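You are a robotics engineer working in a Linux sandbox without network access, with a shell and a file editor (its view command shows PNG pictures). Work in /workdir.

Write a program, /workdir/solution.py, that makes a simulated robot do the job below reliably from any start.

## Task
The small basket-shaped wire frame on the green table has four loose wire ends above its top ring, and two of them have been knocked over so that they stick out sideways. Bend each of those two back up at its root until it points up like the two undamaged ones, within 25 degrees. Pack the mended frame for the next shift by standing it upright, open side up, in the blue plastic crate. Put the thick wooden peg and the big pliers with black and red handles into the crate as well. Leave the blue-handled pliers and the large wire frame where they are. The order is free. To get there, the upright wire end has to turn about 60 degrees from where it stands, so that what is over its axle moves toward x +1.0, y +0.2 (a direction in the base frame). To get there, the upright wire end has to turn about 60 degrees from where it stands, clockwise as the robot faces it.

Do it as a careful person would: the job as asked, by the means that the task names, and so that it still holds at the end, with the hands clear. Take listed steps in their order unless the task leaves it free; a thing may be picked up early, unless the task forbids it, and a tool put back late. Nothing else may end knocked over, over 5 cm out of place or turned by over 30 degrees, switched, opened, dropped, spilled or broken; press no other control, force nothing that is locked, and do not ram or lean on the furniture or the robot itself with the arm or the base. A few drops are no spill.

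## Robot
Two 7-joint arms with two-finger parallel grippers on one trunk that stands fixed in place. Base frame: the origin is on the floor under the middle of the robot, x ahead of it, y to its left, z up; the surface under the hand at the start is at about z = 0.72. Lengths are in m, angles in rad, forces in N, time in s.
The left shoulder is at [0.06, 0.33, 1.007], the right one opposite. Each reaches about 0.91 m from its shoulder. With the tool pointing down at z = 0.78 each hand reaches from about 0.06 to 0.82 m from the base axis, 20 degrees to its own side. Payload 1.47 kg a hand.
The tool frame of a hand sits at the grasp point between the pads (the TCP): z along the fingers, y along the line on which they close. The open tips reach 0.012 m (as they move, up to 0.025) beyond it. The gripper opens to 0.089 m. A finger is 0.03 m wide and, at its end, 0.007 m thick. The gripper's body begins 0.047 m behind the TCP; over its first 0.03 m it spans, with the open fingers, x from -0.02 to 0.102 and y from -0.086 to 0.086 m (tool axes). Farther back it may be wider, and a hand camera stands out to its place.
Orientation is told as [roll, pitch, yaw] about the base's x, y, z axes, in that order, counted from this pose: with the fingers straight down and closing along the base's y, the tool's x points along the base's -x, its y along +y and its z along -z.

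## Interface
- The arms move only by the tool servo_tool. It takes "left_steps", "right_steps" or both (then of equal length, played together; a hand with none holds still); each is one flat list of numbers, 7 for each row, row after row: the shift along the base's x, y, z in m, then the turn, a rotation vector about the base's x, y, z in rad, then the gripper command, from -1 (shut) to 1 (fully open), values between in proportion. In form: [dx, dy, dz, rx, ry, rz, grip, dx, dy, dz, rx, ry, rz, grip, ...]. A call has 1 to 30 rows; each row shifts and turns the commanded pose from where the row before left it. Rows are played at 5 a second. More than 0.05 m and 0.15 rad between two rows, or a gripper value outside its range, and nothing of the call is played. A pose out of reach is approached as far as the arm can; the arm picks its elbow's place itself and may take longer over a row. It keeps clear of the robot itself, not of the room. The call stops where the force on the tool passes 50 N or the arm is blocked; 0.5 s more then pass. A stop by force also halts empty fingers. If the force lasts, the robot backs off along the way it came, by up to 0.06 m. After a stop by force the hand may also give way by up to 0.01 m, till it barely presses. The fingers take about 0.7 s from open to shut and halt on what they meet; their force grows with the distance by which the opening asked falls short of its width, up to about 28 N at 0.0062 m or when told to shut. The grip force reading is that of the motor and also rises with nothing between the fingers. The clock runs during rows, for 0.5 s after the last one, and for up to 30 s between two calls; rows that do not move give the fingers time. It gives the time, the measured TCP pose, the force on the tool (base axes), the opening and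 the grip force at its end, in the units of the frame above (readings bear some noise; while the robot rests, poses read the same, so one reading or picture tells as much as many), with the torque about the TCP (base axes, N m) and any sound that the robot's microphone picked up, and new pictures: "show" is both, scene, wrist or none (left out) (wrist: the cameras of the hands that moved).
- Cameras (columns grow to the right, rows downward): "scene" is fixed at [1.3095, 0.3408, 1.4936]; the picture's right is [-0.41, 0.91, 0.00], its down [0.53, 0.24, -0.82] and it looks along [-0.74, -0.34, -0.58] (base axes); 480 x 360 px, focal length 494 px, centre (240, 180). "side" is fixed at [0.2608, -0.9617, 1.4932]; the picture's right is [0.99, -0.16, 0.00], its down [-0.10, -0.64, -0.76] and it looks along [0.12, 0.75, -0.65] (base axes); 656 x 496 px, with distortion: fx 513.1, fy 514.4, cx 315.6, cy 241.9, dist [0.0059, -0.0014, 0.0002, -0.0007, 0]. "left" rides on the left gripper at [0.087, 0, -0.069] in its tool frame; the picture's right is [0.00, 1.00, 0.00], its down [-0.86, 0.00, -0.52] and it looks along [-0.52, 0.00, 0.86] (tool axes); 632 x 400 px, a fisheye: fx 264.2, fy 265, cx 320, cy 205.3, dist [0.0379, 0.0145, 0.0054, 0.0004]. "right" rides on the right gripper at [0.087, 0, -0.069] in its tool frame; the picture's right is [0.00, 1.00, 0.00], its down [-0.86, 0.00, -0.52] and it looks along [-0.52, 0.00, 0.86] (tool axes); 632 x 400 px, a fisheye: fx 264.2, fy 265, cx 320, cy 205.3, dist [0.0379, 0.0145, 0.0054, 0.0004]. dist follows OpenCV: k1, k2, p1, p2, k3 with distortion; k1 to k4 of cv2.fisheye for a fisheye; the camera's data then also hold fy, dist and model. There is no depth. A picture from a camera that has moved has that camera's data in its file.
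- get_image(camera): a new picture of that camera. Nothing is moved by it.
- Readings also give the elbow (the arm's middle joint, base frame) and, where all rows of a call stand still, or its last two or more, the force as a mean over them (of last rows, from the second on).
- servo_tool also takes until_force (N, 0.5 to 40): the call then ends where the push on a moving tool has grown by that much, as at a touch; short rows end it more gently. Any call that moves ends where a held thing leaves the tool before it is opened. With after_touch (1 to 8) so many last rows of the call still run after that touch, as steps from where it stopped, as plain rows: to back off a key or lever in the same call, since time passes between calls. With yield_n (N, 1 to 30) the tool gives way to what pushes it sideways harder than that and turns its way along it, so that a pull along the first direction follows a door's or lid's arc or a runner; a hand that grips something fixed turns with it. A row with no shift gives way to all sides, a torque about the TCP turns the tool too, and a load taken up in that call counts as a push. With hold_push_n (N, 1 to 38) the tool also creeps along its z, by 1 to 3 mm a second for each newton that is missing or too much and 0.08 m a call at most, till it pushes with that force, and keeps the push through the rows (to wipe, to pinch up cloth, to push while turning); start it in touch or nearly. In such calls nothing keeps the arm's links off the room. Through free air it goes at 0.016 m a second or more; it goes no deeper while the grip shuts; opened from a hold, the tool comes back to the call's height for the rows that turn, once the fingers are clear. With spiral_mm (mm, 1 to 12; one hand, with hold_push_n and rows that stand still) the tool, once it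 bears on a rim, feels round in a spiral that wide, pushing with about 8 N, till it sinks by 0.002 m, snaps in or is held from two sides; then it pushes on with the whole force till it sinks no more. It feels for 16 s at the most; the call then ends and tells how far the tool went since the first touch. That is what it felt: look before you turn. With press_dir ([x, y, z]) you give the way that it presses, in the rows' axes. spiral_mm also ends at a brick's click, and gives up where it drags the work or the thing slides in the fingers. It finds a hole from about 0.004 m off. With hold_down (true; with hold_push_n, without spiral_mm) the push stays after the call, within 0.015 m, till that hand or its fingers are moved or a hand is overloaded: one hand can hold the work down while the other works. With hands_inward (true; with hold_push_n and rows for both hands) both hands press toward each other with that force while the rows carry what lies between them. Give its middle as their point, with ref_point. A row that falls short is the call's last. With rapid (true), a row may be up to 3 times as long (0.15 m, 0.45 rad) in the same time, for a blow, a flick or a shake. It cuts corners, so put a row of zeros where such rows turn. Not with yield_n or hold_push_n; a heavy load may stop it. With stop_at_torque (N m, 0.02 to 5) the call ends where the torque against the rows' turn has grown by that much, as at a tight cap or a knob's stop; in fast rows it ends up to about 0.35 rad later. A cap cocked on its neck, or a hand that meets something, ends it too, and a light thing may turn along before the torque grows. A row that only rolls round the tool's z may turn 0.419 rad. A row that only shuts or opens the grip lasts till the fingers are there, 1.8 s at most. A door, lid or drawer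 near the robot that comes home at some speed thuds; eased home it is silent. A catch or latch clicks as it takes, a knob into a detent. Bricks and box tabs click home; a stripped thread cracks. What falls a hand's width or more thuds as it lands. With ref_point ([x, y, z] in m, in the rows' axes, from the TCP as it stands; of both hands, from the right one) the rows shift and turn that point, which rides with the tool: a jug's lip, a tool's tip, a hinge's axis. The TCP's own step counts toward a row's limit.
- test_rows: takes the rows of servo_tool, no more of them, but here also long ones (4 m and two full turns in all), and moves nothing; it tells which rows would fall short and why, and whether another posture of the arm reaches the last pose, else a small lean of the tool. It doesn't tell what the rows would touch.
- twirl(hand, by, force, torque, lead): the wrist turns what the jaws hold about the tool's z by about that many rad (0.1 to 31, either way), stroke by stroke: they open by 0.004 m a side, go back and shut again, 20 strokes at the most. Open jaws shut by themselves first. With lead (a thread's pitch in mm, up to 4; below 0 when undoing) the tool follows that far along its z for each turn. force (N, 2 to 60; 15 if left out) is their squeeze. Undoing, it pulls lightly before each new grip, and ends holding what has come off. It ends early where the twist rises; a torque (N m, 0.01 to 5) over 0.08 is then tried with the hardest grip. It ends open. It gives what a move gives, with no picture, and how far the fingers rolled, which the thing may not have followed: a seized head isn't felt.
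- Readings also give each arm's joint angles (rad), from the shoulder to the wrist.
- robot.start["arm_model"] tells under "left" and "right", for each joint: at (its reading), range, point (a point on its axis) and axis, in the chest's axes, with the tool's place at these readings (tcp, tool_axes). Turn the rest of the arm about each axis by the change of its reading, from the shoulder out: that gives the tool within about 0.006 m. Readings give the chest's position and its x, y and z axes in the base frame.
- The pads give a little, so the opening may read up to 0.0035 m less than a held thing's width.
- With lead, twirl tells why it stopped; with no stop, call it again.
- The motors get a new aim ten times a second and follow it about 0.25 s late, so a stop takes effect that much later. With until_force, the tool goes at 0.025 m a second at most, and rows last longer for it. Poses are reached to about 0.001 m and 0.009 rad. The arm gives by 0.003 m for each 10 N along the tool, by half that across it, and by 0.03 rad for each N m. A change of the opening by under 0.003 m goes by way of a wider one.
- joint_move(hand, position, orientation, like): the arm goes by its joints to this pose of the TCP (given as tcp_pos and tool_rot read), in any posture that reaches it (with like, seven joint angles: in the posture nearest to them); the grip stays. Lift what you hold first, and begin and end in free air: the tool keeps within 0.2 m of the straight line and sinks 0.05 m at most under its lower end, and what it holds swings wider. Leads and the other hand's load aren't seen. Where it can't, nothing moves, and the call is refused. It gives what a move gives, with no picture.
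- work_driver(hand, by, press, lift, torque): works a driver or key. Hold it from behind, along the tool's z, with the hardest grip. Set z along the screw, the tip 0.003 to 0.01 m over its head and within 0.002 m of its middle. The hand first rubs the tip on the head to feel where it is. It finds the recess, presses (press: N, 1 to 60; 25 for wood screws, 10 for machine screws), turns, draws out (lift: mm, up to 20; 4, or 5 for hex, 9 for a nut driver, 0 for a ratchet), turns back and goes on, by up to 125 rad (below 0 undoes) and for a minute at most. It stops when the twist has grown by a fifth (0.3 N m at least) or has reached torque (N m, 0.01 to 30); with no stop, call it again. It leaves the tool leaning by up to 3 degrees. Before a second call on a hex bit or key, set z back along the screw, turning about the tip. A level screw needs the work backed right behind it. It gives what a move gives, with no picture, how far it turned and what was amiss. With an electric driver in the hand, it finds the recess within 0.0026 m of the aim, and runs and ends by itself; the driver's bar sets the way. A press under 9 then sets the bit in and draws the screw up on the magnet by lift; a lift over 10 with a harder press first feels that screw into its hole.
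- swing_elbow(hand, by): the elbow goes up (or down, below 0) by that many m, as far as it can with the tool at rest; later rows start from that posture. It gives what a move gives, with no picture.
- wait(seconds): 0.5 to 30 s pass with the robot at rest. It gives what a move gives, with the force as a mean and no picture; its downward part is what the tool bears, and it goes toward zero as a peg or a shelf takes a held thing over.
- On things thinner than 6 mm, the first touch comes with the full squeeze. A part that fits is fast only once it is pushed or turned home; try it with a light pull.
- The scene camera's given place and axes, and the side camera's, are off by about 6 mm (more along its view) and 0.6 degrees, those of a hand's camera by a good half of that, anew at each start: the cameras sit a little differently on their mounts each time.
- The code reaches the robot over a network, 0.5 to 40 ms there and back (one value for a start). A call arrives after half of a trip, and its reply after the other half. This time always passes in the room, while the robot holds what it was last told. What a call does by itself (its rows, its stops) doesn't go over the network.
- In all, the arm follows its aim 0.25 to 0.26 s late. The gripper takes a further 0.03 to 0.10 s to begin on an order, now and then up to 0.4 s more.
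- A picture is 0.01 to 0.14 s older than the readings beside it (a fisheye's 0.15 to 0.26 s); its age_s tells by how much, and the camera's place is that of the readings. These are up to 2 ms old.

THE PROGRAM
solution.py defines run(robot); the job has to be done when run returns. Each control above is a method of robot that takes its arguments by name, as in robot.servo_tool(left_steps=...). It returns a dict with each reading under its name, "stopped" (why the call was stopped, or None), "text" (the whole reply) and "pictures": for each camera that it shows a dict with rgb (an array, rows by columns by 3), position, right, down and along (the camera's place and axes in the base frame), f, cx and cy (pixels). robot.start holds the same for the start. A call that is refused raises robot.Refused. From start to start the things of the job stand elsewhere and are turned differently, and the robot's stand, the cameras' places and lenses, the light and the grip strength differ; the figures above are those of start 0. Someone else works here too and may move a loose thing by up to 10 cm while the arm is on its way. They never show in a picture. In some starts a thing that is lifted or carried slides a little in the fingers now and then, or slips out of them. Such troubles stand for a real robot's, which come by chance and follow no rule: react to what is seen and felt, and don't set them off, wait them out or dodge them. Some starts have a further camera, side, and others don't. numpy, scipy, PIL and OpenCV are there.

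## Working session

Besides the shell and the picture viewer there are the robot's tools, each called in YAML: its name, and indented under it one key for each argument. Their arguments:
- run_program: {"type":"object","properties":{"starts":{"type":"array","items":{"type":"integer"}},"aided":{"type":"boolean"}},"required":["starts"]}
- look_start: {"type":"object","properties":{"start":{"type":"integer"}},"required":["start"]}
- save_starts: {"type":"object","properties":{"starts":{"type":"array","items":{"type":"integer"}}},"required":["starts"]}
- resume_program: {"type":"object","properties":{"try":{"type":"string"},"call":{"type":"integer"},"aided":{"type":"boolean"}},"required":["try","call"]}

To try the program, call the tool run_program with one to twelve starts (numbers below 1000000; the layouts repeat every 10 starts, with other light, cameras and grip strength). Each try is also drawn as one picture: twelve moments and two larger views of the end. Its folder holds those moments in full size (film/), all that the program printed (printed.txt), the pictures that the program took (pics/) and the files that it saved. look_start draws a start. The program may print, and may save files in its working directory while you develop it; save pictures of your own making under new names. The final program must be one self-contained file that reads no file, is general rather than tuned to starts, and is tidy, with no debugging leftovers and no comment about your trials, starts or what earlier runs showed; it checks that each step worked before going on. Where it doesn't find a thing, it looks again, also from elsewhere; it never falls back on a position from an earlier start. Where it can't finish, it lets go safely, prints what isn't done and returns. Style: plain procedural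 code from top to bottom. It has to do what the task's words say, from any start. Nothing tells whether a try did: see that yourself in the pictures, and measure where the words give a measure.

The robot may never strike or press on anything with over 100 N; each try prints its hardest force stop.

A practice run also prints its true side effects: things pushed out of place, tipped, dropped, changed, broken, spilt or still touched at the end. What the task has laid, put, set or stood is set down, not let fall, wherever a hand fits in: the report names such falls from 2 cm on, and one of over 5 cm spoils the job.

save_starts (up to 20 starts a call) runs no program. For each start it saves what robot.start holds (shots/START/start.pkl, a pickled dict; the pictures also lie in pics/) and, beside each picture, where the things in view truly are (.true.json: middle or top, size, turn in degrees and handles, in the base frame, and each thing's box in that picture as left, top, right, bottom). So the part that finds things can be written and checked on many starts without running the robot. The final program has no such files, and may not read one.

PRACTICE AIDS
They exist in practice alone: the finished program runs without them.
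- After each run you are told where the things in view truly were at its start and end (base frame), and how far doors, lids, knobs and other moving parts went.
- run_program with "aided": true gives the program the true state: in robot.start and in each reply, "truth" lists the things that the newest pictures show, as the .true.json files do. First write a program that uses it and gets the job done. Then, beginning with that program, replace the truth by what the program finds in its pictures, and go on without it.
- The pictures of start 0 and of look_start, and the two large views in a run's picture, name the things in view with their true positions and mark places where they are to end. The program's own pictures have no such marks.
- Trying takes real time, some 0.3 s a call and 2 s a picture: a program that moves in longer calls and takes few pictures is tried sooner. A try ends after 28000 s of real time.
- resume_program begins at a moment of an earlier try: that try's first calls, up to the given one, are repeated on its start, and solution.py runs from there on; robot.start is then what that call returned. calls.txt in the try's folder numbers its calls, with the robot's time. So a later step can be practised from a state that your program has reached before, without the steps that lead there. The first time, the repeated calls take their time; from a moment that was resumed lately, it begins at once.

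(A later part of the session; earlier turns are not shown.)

run_program:
  starts: [80,81,82,83,84,85,86,87,88,89]
  aided: false

```text
start 80: the program ran to its end; ended at 556 s after 341 calls; force stops 0; side effects: none; picture: runs/037_start80/film.png
truly, at the start (base frame, m): small started wire frame middle [0.64, -0.05, 0.77], turned 180.0 degrees; crate top [0.681, 0.259, 0.733], turned 180.0 degrees; thick wooden mandrel middle [0.37, -0.233, 0.78], turned 87.0 degrees; combination pliers middle [0.423, -0.469, 0.728], turned -98.0 degrees; raised wire end tip middle [0.614, -0.493, 0.987], turned to -0.0 degrees (shut 0.0, open 178.0); small blue pliers middle [0.419, 0.0, 0.727], turned -85.0 degrees
truly, at the end (base frame, m): small started wire frame middle [0.753, 0.259, 0.784], turned -148.0 degrees; crate top [0.681, 0.259, 0.733], turned 180.0 degrees; thick wooden mandrel middle [0.55, 0.228, 0.793], turned -9.0 degrees; combination pliers middle [0.628, 0.27, 0.742], turned 90.0 degrees; raised wire end middle middle [0.595, -0.508, 0.977], turned to 0.0 degrees (shut 0.0, open 178.0); raised wire end tip middle [0.614, -0.493, 0.987], turned to -0.0 degrees (shut 0.0, open 178.0); steel parts dish middle [0.43, 0.68, 0.741], turned 180.0 degrees; wire S-hook middle [0.51, 0.57, 0.722], turned -55.0 degrees
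truly, parts that move: raised wire end tip turns from 0 (shut) to 178 (open) degrees: -0 at the start, -0 to -0 on the way, -0 at the end; raised wire end middle turns from 0 (shut) to 178 (open) degrees: 0 at the start, 0 to 0 on the way, 0 at the end; pliers handle turns from 0 (shut) to 32 (open) degrees: 1 at the start, -0 to 6 on the way, 0 at the end; pliers handle turns from 0 (shut) to 32 (open) degrees: 6 at the start, 6 to 6 on the way, 6 at the end; pliers handle turns from 0 (shut) to 32 (open) degrees: 1 at the start, 1 to 1 on the way, 1 at the end; raised wire end turns from 0 (shut) to 178 (open) degrees: -0 at the start, -0 to -0 on the way, -0 at the end; short hooked wire end middle turns from 0 (shut) to 178 (open) degrees: 0 at the start, 0 to 0 on the way, 0 at the end; short hooked wire end tip turns from 0 (shut) to 178 (open) degrees: -0 at the start, -0 to -0 on the way, -0 at the end
Trouble: the pliers slipped out of the fingers
Trouble: the peg slipped out of the fingers

start 81: the program ran to its end; ended at 530 s after 309 calls; force stops 0; side effects: none; picture: runs/037_start81/film.png
truly, at the start (base frame, m): small started wire frame middle [0.64, 0.05, 0.77], turned 180.0 degrees; crate top [0.681, 0.359, 0.733], turned 180.0 degrees; thick wooden mandrel middle [0.737, -0.137, 0.78], turned -18.0 degrees; combination pliers middle [0.397, -0.518, 0.728], turned 86.0 degrees; raised wire end tip middle [0.614, -0.393, 0.987], turned to -0.0 degrees (shut 0.0, open 178.0); raised wire end middle middle [0.595, -0.408, 0.977], turned to 0.0 degrees (shut 0.0, open 178.0); small blue pliers middle [0.419, 0.1, 0.727], turned -85.0 degrees; pliers handle middle [0.443, 0.112, 0.726], turned to 6.0 degrees (shut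 0.0, open 32.0)
truly, at the end (base frame, m): small started wire frame middle [0.752, 0.348, 0.784], turned 121.0 degrees; crate top [0.681, 0.359, 0.733], turned 180.0 degrees; thick wooden mandrel middle [0.554, 0.39, 0.793], turned 11.0 degrees; combination pliers middle [0.628, 0.371, 0.742], turned 90.0 degrees; raised wire end middle [0.58, -0.417, 0.966], turned to -0.0 degrees (shut 0.0, open 178.0); raised wire end middle middle [0.595, -0.408, 0.977], turned to 0.0 degrees (shut 0.0, open 178.0); raised wire end tip middle [0.614, -0.393, 0.987], turned to -0.0 degrees (shut 0.0, open 178.0); long cut length of wire middle [0.37, 0.445, 0.721]; middle cut length of wire middle [0.439, 0.43, 0.721]
truly, parts that move: raised wire end tip turns from 0 (shut) to 178 (open) degrees: -0 at the start, -0 to -0 on the way, -0 at the end; raised wire end middle turns from 0 (shut) to 178 (open) degrees: 0 at the start, 0 to 0 on the way, 0 at the end; pliers handle turns from 0 (shut) to 32 (open) degrees: 6 at the start, -0 to 6 on the way, 0 at the end; pliers handle turns from 0 (shut) to 32 (open) degrees: 1 at the start, 1 to 1 on the way, 1 at the end; pliers handle turns from 0 (shut) to 32 (open) degrees: 6 at the start, 6 to 6 on the way, 6 at the end; raised wire end turns from 0 (shut) to 178 (open) degrees: -0 at the start, -0 to -0 on the way, -0 at the end; upright wire end tip turns from 0 (shut) to 178 (open) degrees: -0 at the start, -0 to -0 on the way, -0 at the end; upright wire end middle turns from 0 (shut) to 178 (open) degrees: 0 at the start, 0 to 0.7 on the way, -0 at the end

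start 82: the program ran to its end; ended at 410 s after 239 calls; force stops 0; side effects: none; picture: runs/037_start82/film.png
truly, at the start (base frame, m): small started wire frame middle [0.59, 0.0, 0.77], turned 180.0 degrees; crate top [0.631, 0.309, 0.733], turned 180.0 degrees; thick wooden mandrel middle [0.625, -0.155, 0.78], turned -143.0 degrees; combination pliers middle [0.364, -0.282, 0.728], turned -82.0 degrees; upright wire end tip middle [0.556, 0.141, 0.85], turned to -0.0 degrees (shut 0.0, open 178.0); upright wire end middle middle [0.563, 0.113, 0.836], turned to 0.0 degrees (shut 0.0, open 178.0); raised wire end tip middle [0.564, -0.443, 0.987], turned to -0.0 degrees (shut 0.0, open 178.0); raised wire end middle middle [0.545, -0.458, 0.977], turned to 0.0 degrees (shut 0.0, open 178.0); pliers handle middle [0.388, -0.264, 0.728], turned to 1.0 degrees (shut 0.0, open 32.0); small blue pliers middle [0.369, 0.05, 0.727], turned -85.0 degrees; pliers handle middle [0.393, 0.062, 0.726], turned to 6.0 degrees (shut 0.0, open 32.0); upright wire end tip middle [0.677, 0.021, 0.882], turned to -0.0 degrees (shut 0.0, open 178.0); upright wire end middle middle [0.675, 0.02, 0.852], turned to 0.0 degrees (shut 0.0, open 178.0); short cut length of wire middle [0.354, 0.36, 0.721]
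truly, at the end (base frame, m): small started wire frame middle [0.701, 0.297, 0.784], turned -148.0 degrees; crate top [0.631, 0.309, 0.733], turned 180.0 degrees; thick wooden mandrel middle [0.5, 0.287, 0.793], turned 51.0 degrees; combination pliers middle [0.561, 0.306, 0.741], turned -90.0 degrees; raised wire end middle [0.53, -0.467, 0.966], turned to -0.0 degrees (shut 0.0, open 178.0); raised wire end middle middle [0.545, -0.458, 0.977], turned to 0.0 degrees (shut 0.0, open 178.0); raised wire end tip middle [0.564, -0.443, 0.987], turned to -0.0 degrees (shut 0.0, open 178.0); steel parts dish middle [0.38, 0.73, 0.741], turned 180.0 degrees; long cut length of wire middle [0.32, 0.395, 0.721]; wire S-hook middle [0.46, 0.62, 0.722], turned -55.0 degrees; middle cut length of wire middle [0.389, 0.38, 0.721]; short cut length of wire middle [0.354, 0.36, 0.721]; upright wire end tip middle [0.638, 0.358, 0.899], turned to 0.2 degrees (shut 0.0, open 178.0)
truly, parts that move: upright wire end tip turns from 0 (shut) to 178 (open) degrees: -0 at the start, -0 to -0 on the way, -0 at the end; upright wire end middle turns from 0 (shut) to 178 (open) degrees: 0 at the start, 0 to 0 on the way, 0 at the end; raised wire end tip turns from 0 (shut) to 178 (open) degrees: -0 at the start, -0 to -0 on the way, -0 at the end; raised wire end middle turns from 0 (shut) to 178 (open) degrees: 0 at the start, 0 to 0 on the way, 0 at the end; pliers handle turns from 0 (shut) to 32 (open) degrees: 1 at the start, -0 to 1 on the way, -0 at the end; pliers handle turns from 0 (shut) to 32 (open) degrees: 6 at the start, 6 to 6 on the way, 6 at the end; upright wire end tip turns from 0 (shut) to 178 (open) degrees: -0 at the start, -0 to -0 on the way, -0 at the end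; upright wire end middle turns from 0 (shut) to 178 (open) degrees: 0 at the start, 0 to 0 on the way, 0 at the end

start 83: the program ran to its end; ended at 439 s after 277 calls; force stops 0; side effects: none; picture: runs/037_start83/film.png
truly, at the start (base frame, m): small started wire frame middle [0.54, 0.0, 0.77], turned 180.0 degrees; crate top [0.581, 0.309, 0.733], turned 180.0 degrees; thick wooden mandrel middle [0.574, -0.229, 0.78], turned 136.0 degrees; combination pliers middle [0.298, -0.547, 0.728], turned -63.0 degrees; raised wire end tip middle [0.514, -0.443, 0.987], turned to -0.0 degrees (shut 0.0, open 178.0); raised wire end middle middle [0.495, -0.458, 0.977], turned to 0.0 degrees (shut 0.0, open 178.0); pliers handle middle [0.343, 0.062, 0.726], turned to 6.0 degrees (shut 0.0, open 32.0); small blue pliers middle [0.319, 0.05, 0.727], turned -85.0 degrees
truly, at the end (base frame, m): small started wire frame middle [0.65, 0.301, 0.784], turned -150.0 degrees; crate top [0.581, 0.309, 0.733], turned 180.0 degrees; thick wooden mandrel middle [0.454, 0.286, 0.793], turned 16.0 degrees; combination pliers middle [0.511, 0.293, 0.741], turned -90.0 degrees; raised wire end middle [0.48, -0.467, 0.966], turned to -0.0 degrees (shut 0.0, open 178.0); raised wire end middle middle [0.495, -0.458, 0.977], turned to 0.0 degrees (shut 0.0, open 178.0); raised wire end tip middle [0.514, -0.443, 0.987], turned to -0.0 degrees (shut 0.0, open 178.0); short hooked wire end middle middle [0.682, -0.51, 0.988], turned to 0.0 degrees (shut 0.0, open 178.0); upright wire end tip middle [0.588, 0.364, 0.9], turned to 0.1 degrees (shut 0.0, open 178.0); short hooked wire end tip middle [0.693, -0.511, 0.997], turned to -0.0 degrees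 (shut 0.0, open 178.0); wire S-hook middle [0.41, 0.62, 0.722], turned -55.0 degrees; large wire frame middle [0.606, -0.516, 0.87], turned 180.0 degrees; steel parts dish middle [0.33, 0.73, 0.741], turned 180.0 degrees; long cut length of wire middle [0.27, 0.395, 0.721]; middle cut length of wire middle [0.339, 0.38, 0.721]; short cut length of wire middle [0.304, 0.36, 0.721]
truly, parts that move: raised wire end tip turns from 0 (shut) to 178 (open) degrees: -0 at the start, -0 to -0 on the way, -0 at the end; raised wire end middle turns from 0 (shut) to 178 (open) degrees: 0 at the start, 0 to 0 on the way, 0 at the end; pliers handle turns from 0 (shut) to 32 (open) degrees: 6 at the start, 0 to 6 on the way, -0 at the end; pliers handle turns from 0 (shut) to 32 (open) degrees: 1 at the start, 1 to 1 on the way, 1 at the end; pliers handle turns from 0 (shut) to 32 (open) degrees: 6 at the start, 6 to 6 on the way, 6 at the end; raised wire end turns from 0 (shut) to 178 (open) degrees: -0 at the start, -0 to -0 on the way, -0 at the end; short hooked wire end middle turns from 0 (shut) to 178 (open) degrees: 0 at the start, 0 to 0 on the way, 0 at the end; short hooked wire end tip turns from 0 (shut) to 178 (open) degrees: -0 at the start, -0 to -0 on the way, -0 at the end

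start 84: the program ran to its end; ended at 437 s after 271 calls; force stops 0; side effects: none; picture: runs/037_start84/film.png
truly, at the start (base frame, m): small started wire frame middle [0.54, 0.0, 0.77], turned 180.0 degrees; crate top [0.581, 0.309, 0.733], turned 180.0 degrees; thick wooden mandrel middle [0.529, -0.196, 0.78], turned 122.0 degrees; combination pliers middle [0.261, -0.501, 0.728], turned -91.0 degrees; raised wire end tip middle [0.514, -0.443, 0.987], turned to -0.0 degrees (shut 0.0, open 178.0); raised wire end middle middle [0.495, -0.458, 0.977], turned to 0.0 degrees (shut 0.0, open 178.0)
truly, at the end (base frame, m): small started wire frame middle [0.651, 0.306, 0.784], turned 119.0 degrees; crate top [0.581, 0.309, 0.733], turned 180.0 degrees; thick wooden mandrel middle [0.446, 0.283, 0.793], turned 32.0 degrees; combination pliers middle [0.512, 0.294, 0.741], turned -91.0 degrees; raised wire end middle [0.48, -0.467, 0.966], turned to -0.0 degrees (shut 0.0, open 178.0); raised wire end middle middle [0.495, -0.458, 0.977], turned to 0.0 degrees (shut 0.0, open 178.0); raised wire end tip middle [0.514, -0.443, 0.987], turned to -0.0 degrees (shut 0.0, open 178.0); straight wire end tip middle [0.493, -0.348, 0.869], turned to -0.0 degrees (shut 0.0, open 178.0); short hooked wire end middle middle [0.682, -0.51, 0.988], turned to 0.0 degrees (shut 0.0, open 178.0); short hooked wire end tip middle [0.693, -0.511, 0.997], turned to -0.0 degrees (shut 0.0, open 178.0); wire S-hook middle [0.41, 0.62, 0.722], turned -55.0 degrees; large wire frame middle [0.606, -0.516, 0.87], turned 180.0 degrees; upright wire end tip middle [0.592, 0.369, 0.89], turned to 1.0 degrees (shut 0.0, open 178.0); steel parts dish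 middle [0.33, 0.73, 0.741], turned 180.0 degrees; long cut length of wire middle [0.27, 0.395, 0.721]; middle cut length of wire middle [0.339, 0.38, 0.721]
truly, parts that move: raised wire end tip turns from 0 (shut) to 178 (open) degrees: -0 at the start, -0 to -0 on the way, -0 at the end; raised wire end middle turns from 0 (shut) to 178 (open) degrees: 0 at the start, 0 to 0 on the way, 0 at the end; pliers handle turns from 0 (shut) to 32 (open) degrees: 1 at the start, -0 to 6 on the way, -0 at the end; pliers handle turns from 0 (shut) to 32 (open) degrees: 1 at the start, 1 to 1 on the way, 1 at the end; pliers handle turns from 0 (shut) to 32 (open) degrees: 6 at the start, 6 to 6 on the way, 6 at the end; raised wire end turns from 0 (shut) to 178 (open) degrees: -0 at the start, -0 to -0 on the way, -0 at the end; short hooked wire end middle turns from 0 (shut) to 178 (open) degrees: 0 at the start, 0 to 0 on the way, 0 at the end; short hooked wire end tip turns from 0 (shut) to 178 (open) degrees: -0 at the start, -0 to -0 on the way, -0 at the end

start 85: the program ran to its end; ended at 497 s after 297 calls; force stops 0; side effects: none; picture: runs/037_start85/film.png
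truly, at the start (base frame, m): small started wire frame middle [0.66, -0.125, 0.77], turned 164.0 degrees; crate top [0.711, 0.233, 0.733], turned 173.0 degrees; thick wooden mandrel middle [0.415, -0.231, 0.78], turned -4.0 degrees; combination pliers middle [0.394, -0.611, 0.728], turned -94.0 degrees; raised wire end tip middle [0.615, -0.493, 0.987], turned to -0.0 degrees (shut 0.0, open 178.0); raised wire end middle middle [0.595, -0.508, 0.977], turned to 0.0 degrees (shut 0.0, open 178.0)
truly, at the end (base frame, m): small started wire frame middle [0.782, 0.231, 0.784], turned -157.0 degrees; crate top [0.712, 0.234, 0.733], turned 173.0 degrees; thick wooden mandrel middle [0.576, 0.21, 0.793], turned 143.0 degrees; combination pliers middle [0.659, 0.229, 0.742], turned -97.0 degrees; raised wire end middle [0.58, -0.516, 0.966], turned to -0.0 degrees (shut 0.0, open 178.0); raised wire end middle middle [0.595, -0.508, 0.977], turned to 0.0 degrees (shut 0.0, open 178.0); raised wire end tip middle [0.615, -0.493, 0.987], turned to -0.0 degrees (shut 0.0, open 178.0); steel parts dish middle [0.43, 0.68, 0.741], turned 180.0 degrees; wire S-hook middle [0.51, 0.57, 0.722], turned -55.0 degrees
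truly, parts that move: raised wire end tip turns from 0 (shut) to 178 (open) degrees: -0 at the start, -0 to -0 on the way, -0 at the end; raised wire end middle turns from 0 (shut) to 178 (open) degrees: 0 at the start, 0 to 0 on the way, 0 at the end; pliers handle turns from 0 (shut) to 32 (open) degrees: 1 at the start, -0 to 6 on the way, 0 at the end; pliers handle turns from 0 (shut) to 32 (open) degrees: 6 at the start, 6 to 6 on the way, 6 at the end; pliers handle turns from 0 (shut) to 32 (open) degrees: 1 at the start, 1 to 1 on the way, 1 at the end; raised wire end turns from 0 (shut) to 178 (open) degrees: -0 at the start, -0 to -0 on the way, -0 at the end; short hooked wire end middle turns from 0 (shut) to 178 (open) degrees: 0 at the start, 0 to 0 on the way, 0 at the end; upright wire end tip turns from 0 (shut) to 178 (open) degrees: -0 at the start, -0 to -0 on the way, -0 at the end
Trouble: the pliers slipped out of the fingers

start 86: the program ran to its end; ended at 382 s after 243 calls; force stops 0; side effects: none; picture: runs/037_start86/film.png
truly, at the start (base frame, m): small started wire frame middle [0.54, 0.05, 0.77], turned 180.0 degrees; crate top [0.581, 0.359, 0.733], turned 180.0 degrees; thick wooden mandrel middle [0.571, -0.105, 0.78], turned 142.0 degrees; combination pliers middle [0.315, -0.305, 0.728], turned -89.0 degrees; plastic crate middle [0.581, 0.358, 0.806], turned 180.0 degrees; pliers handle middle [0.343, 0.112, 0.726], turned to 6.0 degrees (shut 0.0, open 32.0); small blue pliers middle [0.319, 0.1, 0.727], turned -85.0 degrees; short cut length of wire middle [0.304, 0.41, 0.721]; middle cut length of wire middle [0.339, 0.43, 0.721]
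truly, at the end (base frame, m): small started wire frame middle [0.652, 0.346, 0.784], turned 119.0 degrees; crate top [0.581, 0.359, 0.733], turned 180.0 degrees; thick wooden mandrel middle [0.453, 0.327, 0.793], turned 142.0 degrees; combination pliers middle [0.512, 0.346, 0.741], turned -91.0 degrees; raised wire end middle [0.48, -0.417, 0.966], turned to -0.0 degrees (shut 0.0, open 178.0); raised wire end middle middle [0.495, -0.408, 0.977], turned to 0.0 degrees (shut 0.0, open 178.0); raised wire end tip middle [0.514, -0.393, 0.987], turned to -0.0 degrees (shut 0.0, open 178.0); upright wire end tip middle [0.595, 0.408, 0.89], turned to 0.8 degrees (shut 0.0, open 178.0); straight wire end tip middle [0.493, -0.298, 0.869], turned to -0.0 degrees (shut 0.0, open 178.0); long cut length of wire middle [0.27, 0.445, 0.721]; straight wire end middle middle [0.499, -0.304, 0.86], turned to -0.0 degrees (shut 0.0, open 178.0); short hooked wire end middle middle [0.682, -0.46, 0.988], turned to 0.0 degrees (shut 0.0, open 178.0); middle cut length of wire middle [0.339, 0.43, 0.721]; short cut length of wire middle [0.304, 0.41, 0.721]; large wire frame middle [0.606, -0.466, 0.87], turned 180.0 degrees; wire S-hook middle [0.41, 0.67, 0.722], turned -55.0 degrees
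truly, parts that move: pliers handle turns from 0 (shut) to 32 (open) degrees: 6 at the start, -0 to 6 on the way, -0 at the end; short hooked wire end middle turns from 0 (shut) to 178 (open) degrees: 0 at the start, 0 to 0 on the way, 0 at the end; raised wire end turns from 0 (shut) to 178 (open) degrees: -0 at the start, -0 to -0 on the way, -0 at the end; raised wire end middle turns from 0 (shut) to 178 (open) degrees: 0 at the start, 0 to 0 on the way, 0 at the end; raised wire end tip turns from 0 (shut) to 178 (open) degrees: -0 at the start, -0 to -0 on the way, -0 at the end; short hooked wire end tip turns from 0 (shut) to 178 (open) degrees: -0 at the start, -0 to -0 on the way, -0 at the end; upright wire end turns from 0 (shut) to 178 (open) degrees: -60 at the start, -60 to 2.4 on the way, 2.4 at the end; upright wire end middle turns from 0 (shut) to 178 (open) degrees: 0 at the start, 0 to 0 on the way, 0 at the end

start 87: the program ran to its end; ended at 541 s after 314 calls; force stops 0; side effects: none; picture: runs/037_start87/film.png
truly, at the start (base frame, m): small started wire frame middle [0.567, -0.018, 0.77], turned 172.0 degrees; crate top [0.631, 0.309, 0.733], turned 180.0 degrees; thick wooden mandrel middle [0.664, -0.195, 0.78], turned 72.0 degrees; combination pliers middle [0.346, -0.542, 0.728], turned -81.0 degrees
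truly, at the end (base frame, m): small started wire frame middle [0.7, 0.313, 0.784], turned -150.0 degrees; crate top [0.63, 0.309, 0.733], turned 180.0 degrees; thick wooden mandrel middle [0.498, 0.336, 0.793], turned 132.0 degrees; combination pliers middle [0.558, 0.292, 0.741], turned -92.0 degrees; raised wire end middle [0.53, -0.467, 0.966], turned to -0.0 degrees (shut 0.0, open 178.0); raised wire end middle middle [0.545, -0.458, 0.977], turned to 0.0 degrees (shut 0.0, open 178.0); raised wire end tip middle [0.564, -0.443, 0.987], turned to -0.0 degrees (shut 0.0, open 178.0); steel parts dish middle [0.38, 0.73, 0.741], turned 180.0 degrees; wire S-hook middle [0.46, 0.62, 0.722], turned -55.0 degrees; long cut length of wire middle [0.32, 0.395, 0.721]; upright wire end tip middle [0.639, 0.376, 0.9], turned to 0.2 degrees (shut 0.0, open 178.0); middle cut length of wire middle [0.389, 0.38, 0.721]
truly, parts that move: pliers handle turns from 0 (shut) to 32 (open) degrees: 1 at the start, -0 to 6 on the way, -0 at the end; pliers handle turns from 0 (shut) to 32 (open) degrees: 1 at the start, 1 to 1 on the way, 1 at the end; pliers handle turns from 0 (shut) to 32 (open) degrees: 6 at the start, 6 to 6 on the way, 6 at the end; raised wire end turns from 0 (shut) to 178 (open) degrees: -0 at the start, -0 to -0 on the way, -0 at the end; raised wire end middle turns from 0 (shut) to 178 (open) degrees: 0 at the start, 0 to 0 on the way, 0 at the end; raised wire end tip turns from 0 (shut) to 178 (open) degrees: -0 at the start, -0 to -0 on the way, -0 at the end; short hooked wire end middle turns from 0 (shut) to 178 (open) degrees: 0 at the start, 0 to 0 on the way, 0 at the end; upright wire end tip turns from 0 (shut) to 178 (open) degrees: -0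 at the start, -0 to -0 on the way, -0 at the end
Trouble: the right arm does not get up
Trouble: the right arm does not get up
Trouble: the right arm does not get up
Trouble: the right arm does not get up
Trouble: the right arm does not get up

start 88: the program ran to its end; ended at 514 s after 300 calls; force stops 0; side effects: none; picture: runs/037_start88/film.png
truly, at the start (base frame, m): small started wire frame middle [0.54, 0.0, 0.77], turned 180.0 degrees; crate top [0.581, 0.309, 0.733], turned 180.0 degrees; thick wooden mandrel middle [0.31, -0.09, 0.78], turned 34.0 degrees; combination pliers middle [0.294, -0.616, 0.728], turned -122.0 degrees; raised wire end tip middle [0.514, -0.443, 0.987], turned to -0.0 degrees (shut 0.0, open 178.0); raised wire end middle middle [0.495, -0.458, 0.977], turned to 0.0 degrees (shut 0.0, open 178.0); pliers handle middle [0.343, 0.062, 0.726], turned to 6.0 degrees (shut 0.0, open 32.0); small blue pliers middle [0.319, 0.05, 0.727], turned -85.0 degrees
truly, at the end (base frame, m): small started wire frame middle [0.652, 0.31, 0.784], turned -148.0 degrees; crate top [0.581, 0.309, 0.733], turned 180.0 degrees; thick wooden mandrel middle [0.45, 0.278, 0.793], turned 34.0 degrees; combination pliers middle [0.508, 0.294, 0.741], turned -91.0 degrees; raised wire end middle [0.48, -0.467, 0.966], turned to -0.0 degrees (shut 0.0, open 178.0); raised wire end middle middle [0.495, -0.458, 0.977], turned to 0.0 degrees (shut 0.0, open 178.0); raised wire end tip middle [0.514, -0.443, 0.987], turned to -0.0 degrees (shut 0.0, open 178.0); short hooked wire end middle middle [0.682, -0.51, 0.988], turned to 0.0 degrees (shut 0.0, open 178.0); upright wire end tip middle [0.589, 0.372, 0.9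], turned to 0.2 degrees (shut 0.0, open 178.0); short hooked wire end tip middle [0.693, -0.511, 0.997], turned to -0.0 degrees (shut 0.0, open 178.0); large wire frame middle [0.606, -0.516, 0.87], turned 180.0 degrees; wire S-hook middle [0.41, 0.62, 0.722], turned -55.0 degrees; steel parts dish middle [0.33, 0.73, 0.741], turned 180.0 degrees; upright wire end middle middle [0.59, 0.37, 0.868], turned to 0.2 degrees (shut 0.0, open 178.0); long cut length of wire middle [0.27, 0.395, 0.721]; middle cut length of wire middle [0.339, 0.38, 0.721]
truly, parts that move: raised wire end tip turns from 0 (shut) to 178 (open) degrees: -0 at the start, -0 to -0 on the way, -0 at the end; raised wire end middle turns from 0 (shut) to 178 (open) degrees: 0 at the start, 0 to 0 on the way, 0 at the end; pliers handle turns from 0 (shut) to 32 (open) degrees: 6 at the start, -0 to 6 on the way, 0.1 at the end; pliers handle turns from 0 (shut) to 32 (open) degrees: 1 at the start, 1 to 1 on the way, 1 at the end; pliers handle turns from 0 (shut) to 32 (open) degrees: 6 at the start, 6 to 6 on the way, 6 at the end; raised wire end turns from 0 (shut) to 178 (open) degrees: -0 at the start, -0 to -0 on the way, -0 at the end; short hooked wire end middle turns from 0 (shut) to 178 (open) degrees: 0 at the start, 0 to 0 on the way, 0 at the end; short hooked wire end tip turns from 0 (shut) to 178 (open) degrees: -0 at the start, -0 to -0 on the way, -0 at the end
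Trouble: the pliers slipped out of the fingers

start 89: the program ran to its end; ended at 514 s after 313 calls; force stops 0; side effects: none; picture: runs/037_start89/film.png
truly, at the start (base frame, m): small started wire frame middle [0.59, 0.0, 0.77], turned -180.0 degrees; crate top [0.631, 0.309, 0.733], turned 180.0 degrees; thick wooden mandrel middle [0.656, -0.262, 0.78], turned -155.0 degrees; combination pliers middle [0.365, -0.469, 0.728], turned 92.0 degrees; raised wire end tip middle [0.565, -0.443, 0.987], turned to -0.0 degrees (shut 0.0, open 178.0); small blue pliers middle [0.369, 0.05, 0.727], turned -85.0 degrees; pliers handle middle [0.393, 0.062, 0.726], turned to 6.0 degrees (shut 0.0, open 32.0); raised wire end middle middle [0.545, -0.458, 0.977], turned to 0.0 degrees (shut 0.0, open 178.0)
truly, at the end (base frame, m): small started wire frame middle [0.702, 0.299, 0.784], turned -150.0 degrees; crate top [0.631, 0.309, 0.733], turned 180.0 degrees; thick wooden mandrel middle [0.502, 0.278, 0.793], turned -64.0 degrees; combination pliers middle [0.577, 0.321, 0.742], turned 92.0 degrees; raised wire end middle [0.53, -0.466, 0.966], turned to -0.0 degrees (shut 0.0, open 178.0); raised wire end middle middle [0.545, -0.458, 0.977], turned to 0.0 degrees (shut 0.0, open 178.0); raised wire end tip middle [0.565, -0.443, 0.987], turned to -0.0 degrees (shut 0.0, open 178.0); straight wire end tip middle [0.543, -0.348, 0.869], turned to -0.0 degrees (shut 0.0, open 178.0); steel parts dish middle [0.38, 0.73, 0.741], turned 180.0 degrees; long cut length of wire middle [0.32, 0.395, 0.721]; wire S-hook middle [0.46, 0.62, 0.722], turned -55.0 degrees; middle cut length of wire middle [0.389, 0.38, 0.721]; short cut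 length of wire middle [0.354, 0.36, 0.721]
truly, parts that move: raised wire end tip turns from 0 (shut) to 178 (open) degrees: -0 at the start, -0 to -0 on the way, -0 at the end; pliers handle turns from 0 (shut) to 32 (open) degrees: 6 at the start, 0 to 6 on the way, 0 at the end; raised wire end middle turns from 0 (shut) to 178 (open) degrees: 0 at the start, 0 to 0 on the way, 0 at the end; pliers handle turns from 0 (shut) to 32 (open) degrees: 6 at the start, 6 to 6 on the way, 6 at the end; pliers handle turns from 0 (shut) to 32 (open) degrees: 1 at the start, 1 to 1 on the way, 1 at the end; raised wire end turns from 0 (shut) to 178 (open) degrees: -0 at the start, -0 to -0 on the way, -0 at the end; short hooked wire end middle turns from 0 (shut) to 178 (open) degrees: 0 at the start, 0 to 0 on the way, 0 at the end; upright wire end tip turns from 0 (shut) to 178 (open) degrees: -0 at the start, -0 to -0 on the way, -0 at the end
```

```bash
cd /workdir && python3 chk.py 037; cat runs/037_start87/printed.txt; grep -n "does not get up" -B32 -A6 solution.py | head -120
```

```text
037_start80 frame [0.754 0.258 0.734] leans [ 4 -2  2  4] sure 0.13
037_start81 frame [0.754 0.348 0.731] leans [-7  0  5  4] sure 0.02
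037_start82 frame [0.702 0.299 0.734] leans [3 1 1 4] sure 0.21
037_start83 frame [0.646 0.301 0.727] leans [-6  3  6  4] sure 0.16
037_start84 frame [0.655 0.304 0.729] leans [-6  2  6  4] sure 0.28
037_start85 frame [0.781 0.229 0.728] leans [4 0 3 5] sure 0.26
037_start86 frame [0.648 0.344 0.738] leans [-1 -1  6  4] sure 0.15
037_start87 frame [0.701 0.313 0.726] leans [-3  4  6  4] sure 0.25
037_start88 frame [0.658 0.309 0.73 ] leans [1 4 2 2] sure 0.23
037_start89 frame [0.697 0.295 0.731] leans [ 6 -4  5  4] sure 0.19
Trouble: the right arm does not get up
Trouble: the right arm does not get up
Trouble: the right arm does not get up
Trouble: the right arm does not get up
Trouble: the right arm does not get up
737-
738-
739-def set_fingers(robot, hand, *openings):
740-    """Take the fingers through some openings; give the one that they come to."""
741-    ASKED[hand] = openings[-1]
742-    play(robot, hand, [[0.0] * 6 + [2 * opening / OPEN - 1] for opening in openings])
743-    return NOW[hand + "_grip_width"]
744-
745-
746-def park(robot, hand):
747-    side = SIDE[hand]
748-    goal = make_pose((0.3, side * 0.56, 1.12), side * 1.4)
749-    if apart(pose_now(hand), goal) > 0.03:
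750-        travel(robot, hand, goal, exact=False)
751-
752-
753-def unwind(robot, hand):
754-    """Bring an empty arm back to a plain posture if its shoulder has wound up, its elbow sunk or its wrist flipped."""
755-    joints, pose = NOW[hand + "_joint angles"], pose_now(hand)
756-    plain = max(abs(joints[0]), abs(joints[2]), abs(joints[4])) < 1.9 and NOW[hand + "_elbow"][2] > 1.12
757-    if plain or hand in HELD:
758-        return
759-    base = shoulder(hand)
760-    azimuth = np.arctan2(pose[1] - base[1], pose[0] - base[0])
761-    at = base + min(apart(pose, base), 0.5) * heading(azimuth) + 0.15 * UP
762-    twist = np.clip(SIDE[hand] * (pose[3] - azimuth), 0.5, 5.7)
763-    yaw = azimuth + SIDE[hand] * twist
764-    high = make_pose(at, yaw)
765-    if joints[5] < 0:   # a flipped wrist bends too little to point down from up there
766-        high = np.array([*at, *pose[3:]]) + make_pose((0, 0, 0), 0, -0.7, azimuth)
767-    travel(robot, hand, high, exact=False)
768-    if NOW[hand + "_tcp_pos"][2] < at[2] - 0.06:   # a move by the joints swings wide
769:        raise Failed(f"the {hand} arm does not get up")
770-    like = [-SIDE[hand] * azimuth, 0.0, 0.0, 1.7, 0.0, 1.6, twist - np.pi]
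771-    NOW.update(robot.joint_move(hand=hand, position=at.tolist(), orientation=[0.0, 0.0, float(wrap(yaw))],
772-                                like=[float(angle) for angle in like]))
773-    if NOW["stopped"]:
774-        raise Failed(f"the {hand} arm was stopped on its way")
775-
```

```bash
cd /workdir && wc -l runs/037_start87/calls.txt; cut -c1-170 runs/037_start87/calls.txt | sed -n 1,140p
```

```text
314 runs/037_start87/calls.txt
1 3.0 s servo_tool
2 5.3 s servo_tool
3 6.3 s wait
4 6.3 s get_image
5 16.4 s servo_tool
6 18.5 s servo_tool
7 19.6 s wait
8 19.6 s get_image
9 21.8 s servo_tool
10 21.9 s test_rows
11 25.3 s servo_tool
12 26.3 s wait
13 26.3 s get_image
14 26.7 s test_rows
15 32.3 s servo_tool
16 33.3 s wait
17 33.3 s get_image
18 33.8 s test_rows
19 35.7 s servo_tool
20 36.7 s wait
21 36.7 s get_image
22 37.0 s test_rows
23 42.7 s servo_tool
24 43.8 s wait
25 43.8 s get_image
26 48.5 s servo_tool
27 48.8 s test_rows
28 52.5 s servo_tool
29 53.5 s servo_tool
30 54.5 s wait
31 54.5 s get_image
32 55.6 s servo_tool
33 56.4 s servo_tool
34 57.1 s servo_tool
35 57.8 s servo_tool
36 58.7 s servo_tool
37 59.4 s servo_tool
38 61.7 s joint_move
39 65.0 s servo_tool
40 65.1 s test_rows
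41 69.4 s servo_tool
42 70.4 s wait
43 70.4 s get_image
44 70.7 s test_rows
45 77.2 s servo_tool
46 78.2 s wait
47 78.2 s get_image
48 81.3 s test_rows
49 84.5 s servo_tool
50 85.6 s wait
51 85.6 s get_image
52 86.8 s servo_tool
53 89.7 s servo_tool
54 92.5 s servo_tool
55 93.5 s wait
56 93.5 s get_image
57 95.8 s servo_tool
58 96.7 s servo_tool
59 98.6 s servo_tool
60 98.6 s test_rows
61 102.7 s servo_tool
62 107.9 s servo_tool
63 109.1 s servo_tool
64 110.2 s servo_tool
65 111.1 s servo_tool
66 112.2 s servo_tool
67 112.3 s test_rows
68 115.5 s servo_tool
69 116.5 s wait
70 116.5 s get_image
71 116.8 s test_rows
72 122.9 s servo_tool
73 125.4 s servo_tool
74 126.5 s wait
75 126.5 s get_image
76 126.7 s test_rows
77 130.0 s servo_tool
78 131.1 s wait
79 131.1 s get_image
80 132.3 s servo_tool
81 135.9 s servo_tool
82 136.9 s wait
83 136.9 s get_image
84 138.2 s servo_tool
85 141.3 s servo_tool
86 143.2 s servo_tool
87 144.6 s servo_tool
88 145.8 s servo_tool
89 145.9 s test_rows
90 149.4 s servo_tool
91 150.4 s wait
92 150.4 s get_image
93 150.7 s test_rows
94 156.9 s servo_tool
95 159.4 s servo_tool
96 160.4 s wait
97 160.4 s get_image
98 166.8 s servo_tool
99 167.7 s servo_tool
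100 167.7 s test_rows
101 171.8 s servo_tool
102 174.3 s servo_tool
103 175.3 s wait
104 175.4 s get_image
105 176.6 s servo_tool
106 180.2 s servo_tool
107 181.2 s wait
108 181.2 s get_image
109 182.5 s servo_tool
110 184.8 s servo_tool
111 185.9 s servo_tool
112 187.0 s servo_tool
113 188.2 s servo_tool
114 189.9 s servo_tool
115 193.1 s joint_move
116 197.0 s servo_tool
117 197.1 s test_rows
118 201.7 s servo_tool
119 202.7 s wait
120 202.8 s get_image
121 203.0 s test_rows
122 209.3 s servo_tool
123 211.8 s servo_tool
124 212.9 s wait
125 212.9 s get_image
126 219.2 s servo_tool
127 220.1 s servo_tool
128 220.3 s test_rows
129 223.6 s servo_tool
130 224.6 s wait
131 224.6 s get_image
132 226.8 s servo_tool
133 229.8 s joint_move
134 229.9 s test_rows
135 232.6 s servo_tool
136 234.1 s servo_tool
137 235.2 s wait
138 235.2 s get_image
139 237.5 s servo_tool
140 240.8 s servo_tool
```

View /workdir/runs/037_start87/film.png

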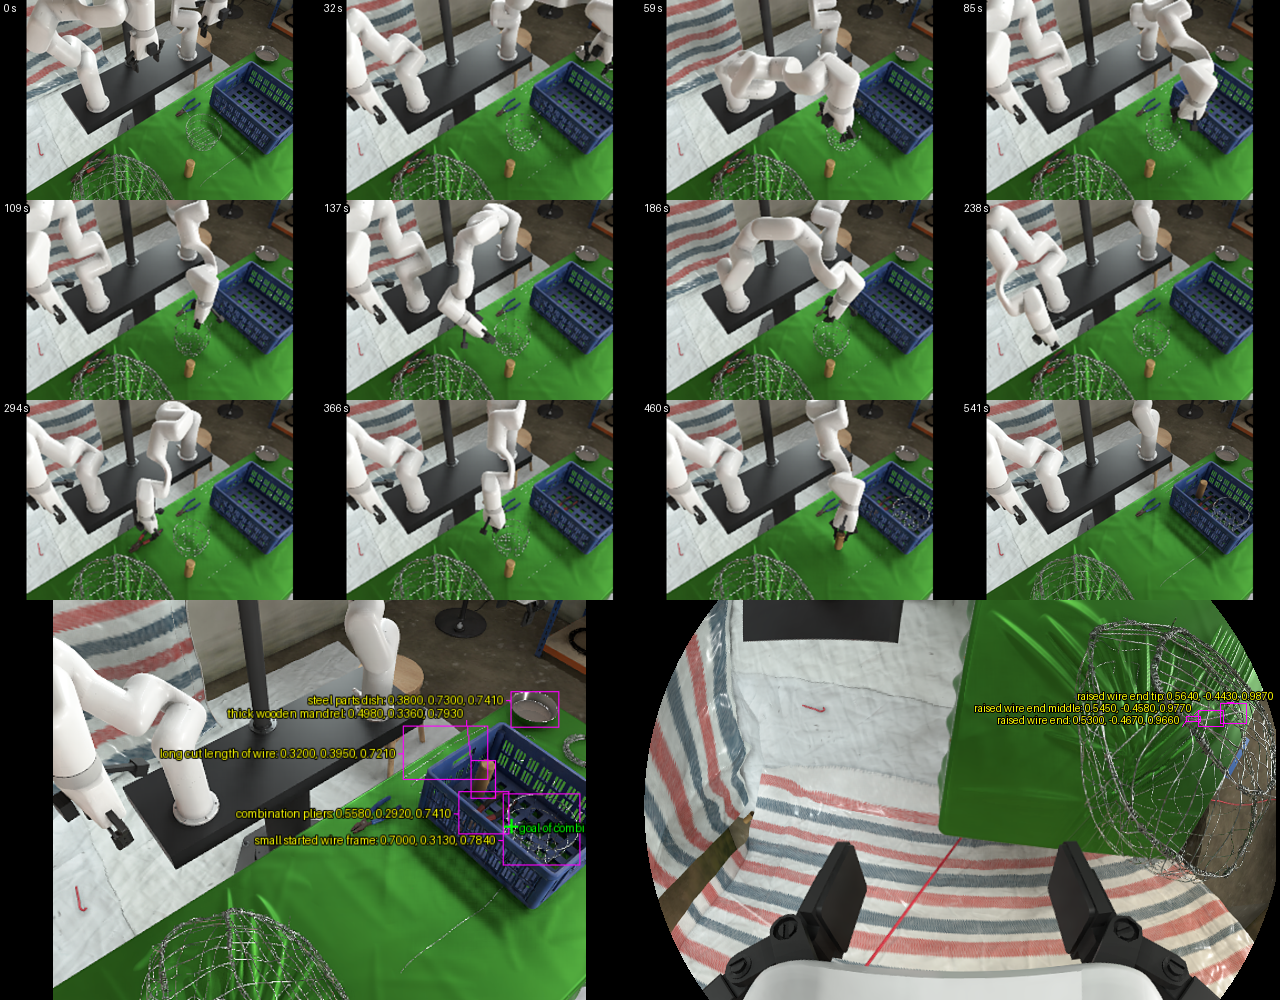

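```bash
cd /workdir && cut -c1-170 runs/037_start87/calls.txt | sed -n 140,314p | awk '{printf "%s:%s:%s  ", $1,$2,$4} END{print ""}'; ls runs/037_start87/pics | grep png | tr '\n' ' '; sed -n 590,737p solution.py
```

```text
140:240.8:servo_tool  141:243.8:servo_tool  142:244.8:wait  143:244.8:get_image  144:247.2:servo_tool  145:248.0:servo_tool  146:249.9:servo_tool  147:250.2:test_rows  148:254.8:servo_tool  149:256.1:servo_tool  150:261.1:servo_tool  151:262.0:servo_tool  152:263.1:servo_tool  153:264.1:servo_tool  154:265.2:servo_tool  155:267.7:servo_tool  156:268.0:test_rows  157:273.1:servo_tool  158:274.1:wait  159:274.1:get_image  160:278.2:servo_tool  161:281.9:joint_move  162:281.9:test_rows  163:287.9:servo_tool  164:288.9:wait  165:288.9:get_image  166:291.0:servo_tool  167:293.9:servo_tool  168:296.7:servo_tool  169:297.7:wait  170:297.7:get_image  171:299.5:servo_tool  172:300.4:servo_tool  173:302.3:servo_tool  174:302.5:test_rows  175:307.2:servo_tool  176:310.5:servo_tool  177:315.4:servo_tool  178:316.5:wait  179:316.5:get_image  180:324.8:servo_tool  181:329.7:servo_tool  182:330.6:servo_tool  183:331.8:servo_tool  184:333.4:servo_tool  185:334.4:servo_tool  186:334.6:test_rows  187:335.3:servo_tool  188:336.4:wait  189:336.4:get_image  190:337.8:test_rows  191:340.0:servo_tool  192:341.0:wait  193:341.1:get_image  194:341.3:test_rows  195:347.5:servo_tool  196:350.0:servo_tool  197:351.0:wait  198:351.0:get_image  199:351.2:test_rows  200:354.4:servo_tool  201:355.4:wait  202:355.4:get_image  203:356.6:servo_tool  204:359.6:servo_tool  205:362.3:servo_tool  206:363.3:wait  207:363.3:get_image  208:365.4:servo_tool  209:366.3:servo_tool  210:368.4:servo_tool  211:368.8:test_rows  212:371.1:servo_tool  213:374.2:servo_tool  214:379.1:servo_tool  215:380.1:wait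  216:380.1:get_image  217:387.5:servo_tool  218:392.7:servo_tool  219:393.6:servo_tool  220:394.7:servo_tool  221:396.1:servo_tool  222:397.2:servo_tool  223:397.3:test_rows  224:399.2:servo_tool  225:400.2:wait  226:400.2:get_image  227:400.4:test_rows  228:406.3:servo_tool  229:407.3:wait  230:407.4:get_image  231:407.6:test_rows  232:410.3:servo_tool  233:411.3:wait  234:411.4:get_image  235:411.6:test_rows  236:414.7:servo_tool  237:415.8:wait  238:415.8:get_image  239:421.9:servo_tool  240:422.2:test_rows  241:425.1:servo_tool  242:426.4:servo_tool  243:427.4:wait  244:427.5:get_image  245:428.5:servo_tool  246:431.4:servo_tool  247:432.2:servo_tool  248:432.2:test_rows  249:436.6:servo_tool  250:437.3:servo_tool  251:438.3:wait  252:438.3:get_image  253:439.3:servo_tool  254:442.5:servo_tool  255:445.2:servo_tool  256:447.3:servo_tool  257:448.5:servo_tool  258:450.6:servo_tool  259:451.5:test_rows  260:454.1:servo_tool  261:459.6:servo_tool  262:460.5:servo_tool  263:461.6:servo_tool  264:462.5:servo_tool  265:463.7:servo_tool  266:463.9:test_rows  267:465.6:servo_tool  268:466.6:wait  269:466.6:get_image  270:466.8:test_rows  271:467.7:servo_tool  272:468.7:wait  273:468.7:get_image  274:469.7:servo_tool  275:472.7:servo_tool  276:475.3:servo_tool  277:477.2:servo_tool  278:478.4:servo_tool  279:480.4:servo_tool  280:481.3:test_rows  281:485.2:servo_tool  282:488.5:servo_tool  283:492.8:servo_tool  284:493.9:wait  285:493.9:get_image  286:502.1:servo_tool  287:507.2:servo_tool  288:508.6:servo_tool  289:509.8:servo_tool  290:511.4:servo_tool  291:512.5:servo_tool  292:513.8:servo_tool  293:516.8:joint_move  294:517.0:test_rows  295:518.3:servo_tool  296:519.3:wait  297:519.4:get_image  298:519.7:test_rows  299:520.6:servo_tool  300:521.6:wait  301:521.6:get_image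  302:523.3:test_rows  303:525.0:servo_tool  304:526.0:wait  305:526.0:get_image  306:526.2:test_rows  307:529.3:servo_tool  308:530.4:wait  309:530.4:get_image  310:530.6:test_rows  311:536.4:servo_tool  312:537.4:wait  313:537.4:get_image  314:540.5:servo_tool  
000_left.png 000_right.png 000_scene.png 000_side.png 005_left.png 010_right.png 016_left.png 021_left.png 025_left.png 030_left.png 038_right.png 053_left.png 058_left.png 063_left.png 069_left.png 087_left.png 093_left.png 098_left.png 103_left.png 113_left.png 119_left.png 127_right.png 132_right.png 146_left.png 152_left.png 159_right.png 166_right.png 172_right.png 190_left.png 197_left.png 203_left.png 213_left.png 224_left.png 228_left.png 234_left.png 238_left.png 243_left.png 253_left.png 264_left.png 268_left.png 273_left.png 277_left.png 283_right.png 292_left.png 310_left.png 314_left.png 327_left.png 340_left.png 344_left.png 348_left.png 352_left.png 356_left.png 
def pose_now(hand):
    axes = Rotation.from_euler("xyz", NOW[hand + "_tool_rot"]).as_matrix() @ DOWN_POSE
    pose = poses_of([NOW[hand + "_tcp_pos"]], axes[None])[0]
    arm = pose[:3] - WRIST_BACK * axes[:, 2] - shoulder(hand)
    rough = np.arctan2(arm[1], arm[0]) + SIDE[hand] * (NOW[hand + "_joint angles"][-1] + np.pi)
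    pose[3] = rough + wrap(pose[3] - rough)
    return pose


def for_hand(hand, poses):
    """The poses with their yaw between this wrist's end stops, and the least reach that they leave to spare.

    Reach also runs out where the hand comes in line with the forearm, as the wrist may flip over there.
    """
    poses, side = np.array(poses), SIDE[hand]
    along = axes_of(poses)[..., 2]
    arm = poses[:, :3] - WRIST_BACK * along - shoulder(hand)
    out = arm - np.sum(arm * along, 1, keepdims=True) * along
    wrist = arm - WRIST_ASIDE * out / np.linalg.norm(out, axis=1, keepdims=True)
    stretch, azimuth = np.linalg.norm(wrist, axis=1), np.arctan2(arm[:, 1], arm[:, 0])
    sag = np.arccos(np.clip((stretch ** 2 + FOREARM ** 2 - UPPER_ARM ** 2) / (2 * stretch * FOREARM), -1, 1))
    pitch = np.arcsin(wrist[:, 2] / stretch) - sag - 0.222
    bent = np.sum(along * heading(azimuth), 1) * np.sin(pitch) - along[:, 2] * np.cos(pitch)
    twist = side * (poses[:, 3] - azimuth)
    whole_turns = twist[-1] - twist[-1] % (2 * np.pi)
    poses[:, 3] -= side * whole_turns
    twist_left = np.pi - 0.12 - np.abs(twist - whole_turns - np.pi)
    limits = UPPER_ARM + FOREARM - stretch, stretch - 0.15, arm[:, 0] - 0.14, 0.12 * twist_left, 0.1 * bent + 0.008
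    return poses, np.min(limits)


def poses_along(start, goals, step=0.045, turn=0.125):
    """Poses from the start through the goals in straight lines, at most so far apart."""
    poses = [start]
    for goal in goals:
        change = goal - poses[-1]
        count = int(np.ceil(max(np.linalg.norm(change[:3]) / step, np.linalg.norm(change[3:]) / turn)))
        poses += list(np.linspace(poses[-1], goal, count + 1)[1:])
    return np.array(poses)


def rows_along(hand, poses):
    """The rows that take a hand from each of the poses to the next."""
    axes = axes_of(poses)
    turns = Rotation.from_matrix(axes[1:] @ np.swapaxes(axes[:-1], 1, 2)).as_rotvec()
    grip = np.full(len(turns), 2 * ASKED[hand] / OPEN - 1)
    return np.column_stack([np.diff(poses[:, :3], axis=0), turns, grip]).tolist()


def snags_among(poses):
    return sum(np.linalg.norm(pose[:3] - old[:3]) < 0.015 and np.abs(axes_of(pose) - axes_of(old)).max() < 0.3
               for old in SNAGS for pose in poses)


def ranked(hand, options, points, skip=(), wanted=0.025):
    """The options (poses, cost, label) that a hand can reach, best first, with their room up to that wanted."""
    plans, yaw = [], pose_now(hand)[3]
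    for poses, cost, label in options:
        poses, spare = for_hand(hand, poses)
        if spare > 0.004:
            room = min(clearance(poses, points, skip).min(), wanted) - 0.012 * snags_among(poses)
            merit = room + 0.3 * min(spare, 0.035) - cost - 0.0004 * abs(poses[0, 3] - yaw)
            plans.append({"hand": hand, "poses": poses, "room": room, "spare": spare, "merit": merit, "label": label})
    return sorted(plans, key=lambda plan: -plan["merit"])


def first_reachable(robot, plans, needed=True):
    """The first of the plans that the robot's own check passes."""
    for plan in plans[:15]:
        hand = plan["hand"]
        rows = rows_along(hand, poses_along(pose_now(hand), plan["poses"], 0.3, 0.8))
        if not any("fall short" in key for key in robot.test_rows(**{hand + "_steps": sum(rows, [])})):
            return plan
    if needed:
        raise Failed("no way for a hand to get there")
    return None


# ---------------------------------------------------------------- moving

def play(robot, hand, rows, **options):
    """Play rows, and tell why they were stopped, if they were."""
    NOW.update(robot.servo_tool(**{hand + "_steps": sum(rows, [])}, **options))
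    if "passed its limit" in str(NOW["stopped"]):
        JOLTS.append(NOW[hand + "_tcp_pos"])
    if hand in HELD and ("left the tool" in str(NOW["stopped"]) or NOW[hand + "_grip_width"] < 0.3 * HELD[hand][3]):
        name, thing, *_ = HELD.pop(hand)
        x, y, _ = NOW[hand + "_tcp_pos"]
        SEEN[name] = dict(thing, at=np.array([x, y, TABLE]))
        raise Slipped(f"the {name} slipped out of the fingers")
    return NOW["stopped"]


def glide(robot, hand, goals, step=0.045, turn=0.125, **options):
    """Move through poses in straight lines, gently when loaded; tell why the move was stopped, if it was."""
    if hand in HELD:
        step, turn = min(step, 0.018), min(turn, 0.08)
    poses = poses_along(pose_now(hand), goals, step, turn)
    for i in range(0, len(poses) - 1, 28):
        part = poses[i:i + 29]
        if hand in HELD:
            part = np.pad(part, ((2, 2), (0, 0)), "edge")
            part = (part[:-2] + part[1:-1] + part[2:]) / 3
        stopped = play(robot, hand, rows_along(hand, part), **options)
        if stopped:
            return stopped
    return None


def move(robot, hand, goal, step=0.045, exact=True, **options):
    """Move in a straight line, and make sure of getting there."""
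    for _ in range(3):
        if glide(robot, hand, [goal], step, **options):
            raise Failed(f"the {hand} hand was stopped on its way")
        miss = np.abs(pose_now(hand) - goal)
        if not exact or (miss[:3].max() < 0.004 and miss[3:].max() < 0.04):
            return
    raise Failed(f"the {hand} hand fell short")


def way_to(hand, goal):
    """The corners of the lowest way to a pose that clears everything: straight, or up, across and down."""
    start = pose_now(hand)
    points = np.vstack([hand_points(ASKED[hand]), load_points(hand)])

    def free(a, b):
        return keeps_clear(poses_along(a, [b], 0.02), (start, goal), points, 0.035)

    if free(start, goal):
        return [goal]
    for z in np.arange(max(start[2], goal[2]) if hand in HELD else start[2], 1.2, 0.02):
        corners = [shifted(pose, max(z - pose[2], 0) * UP) for pose in (start, goal)]
        if free(*corners):
            break
    return [*corners, goal]


def follow(robot, hand, way, exact=True):
    for corner in way[:-1]:
        if np.abs(corner - pose_now(hand)).max() > 0.005:
            move(robot, hand, corner, exact=False)
    move(robot, hand, way[-1], exact=exact)


def travel(robot, hand, goal, exact=True):
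    follow(robot, hand, way_to(hand, goal), exact)
```

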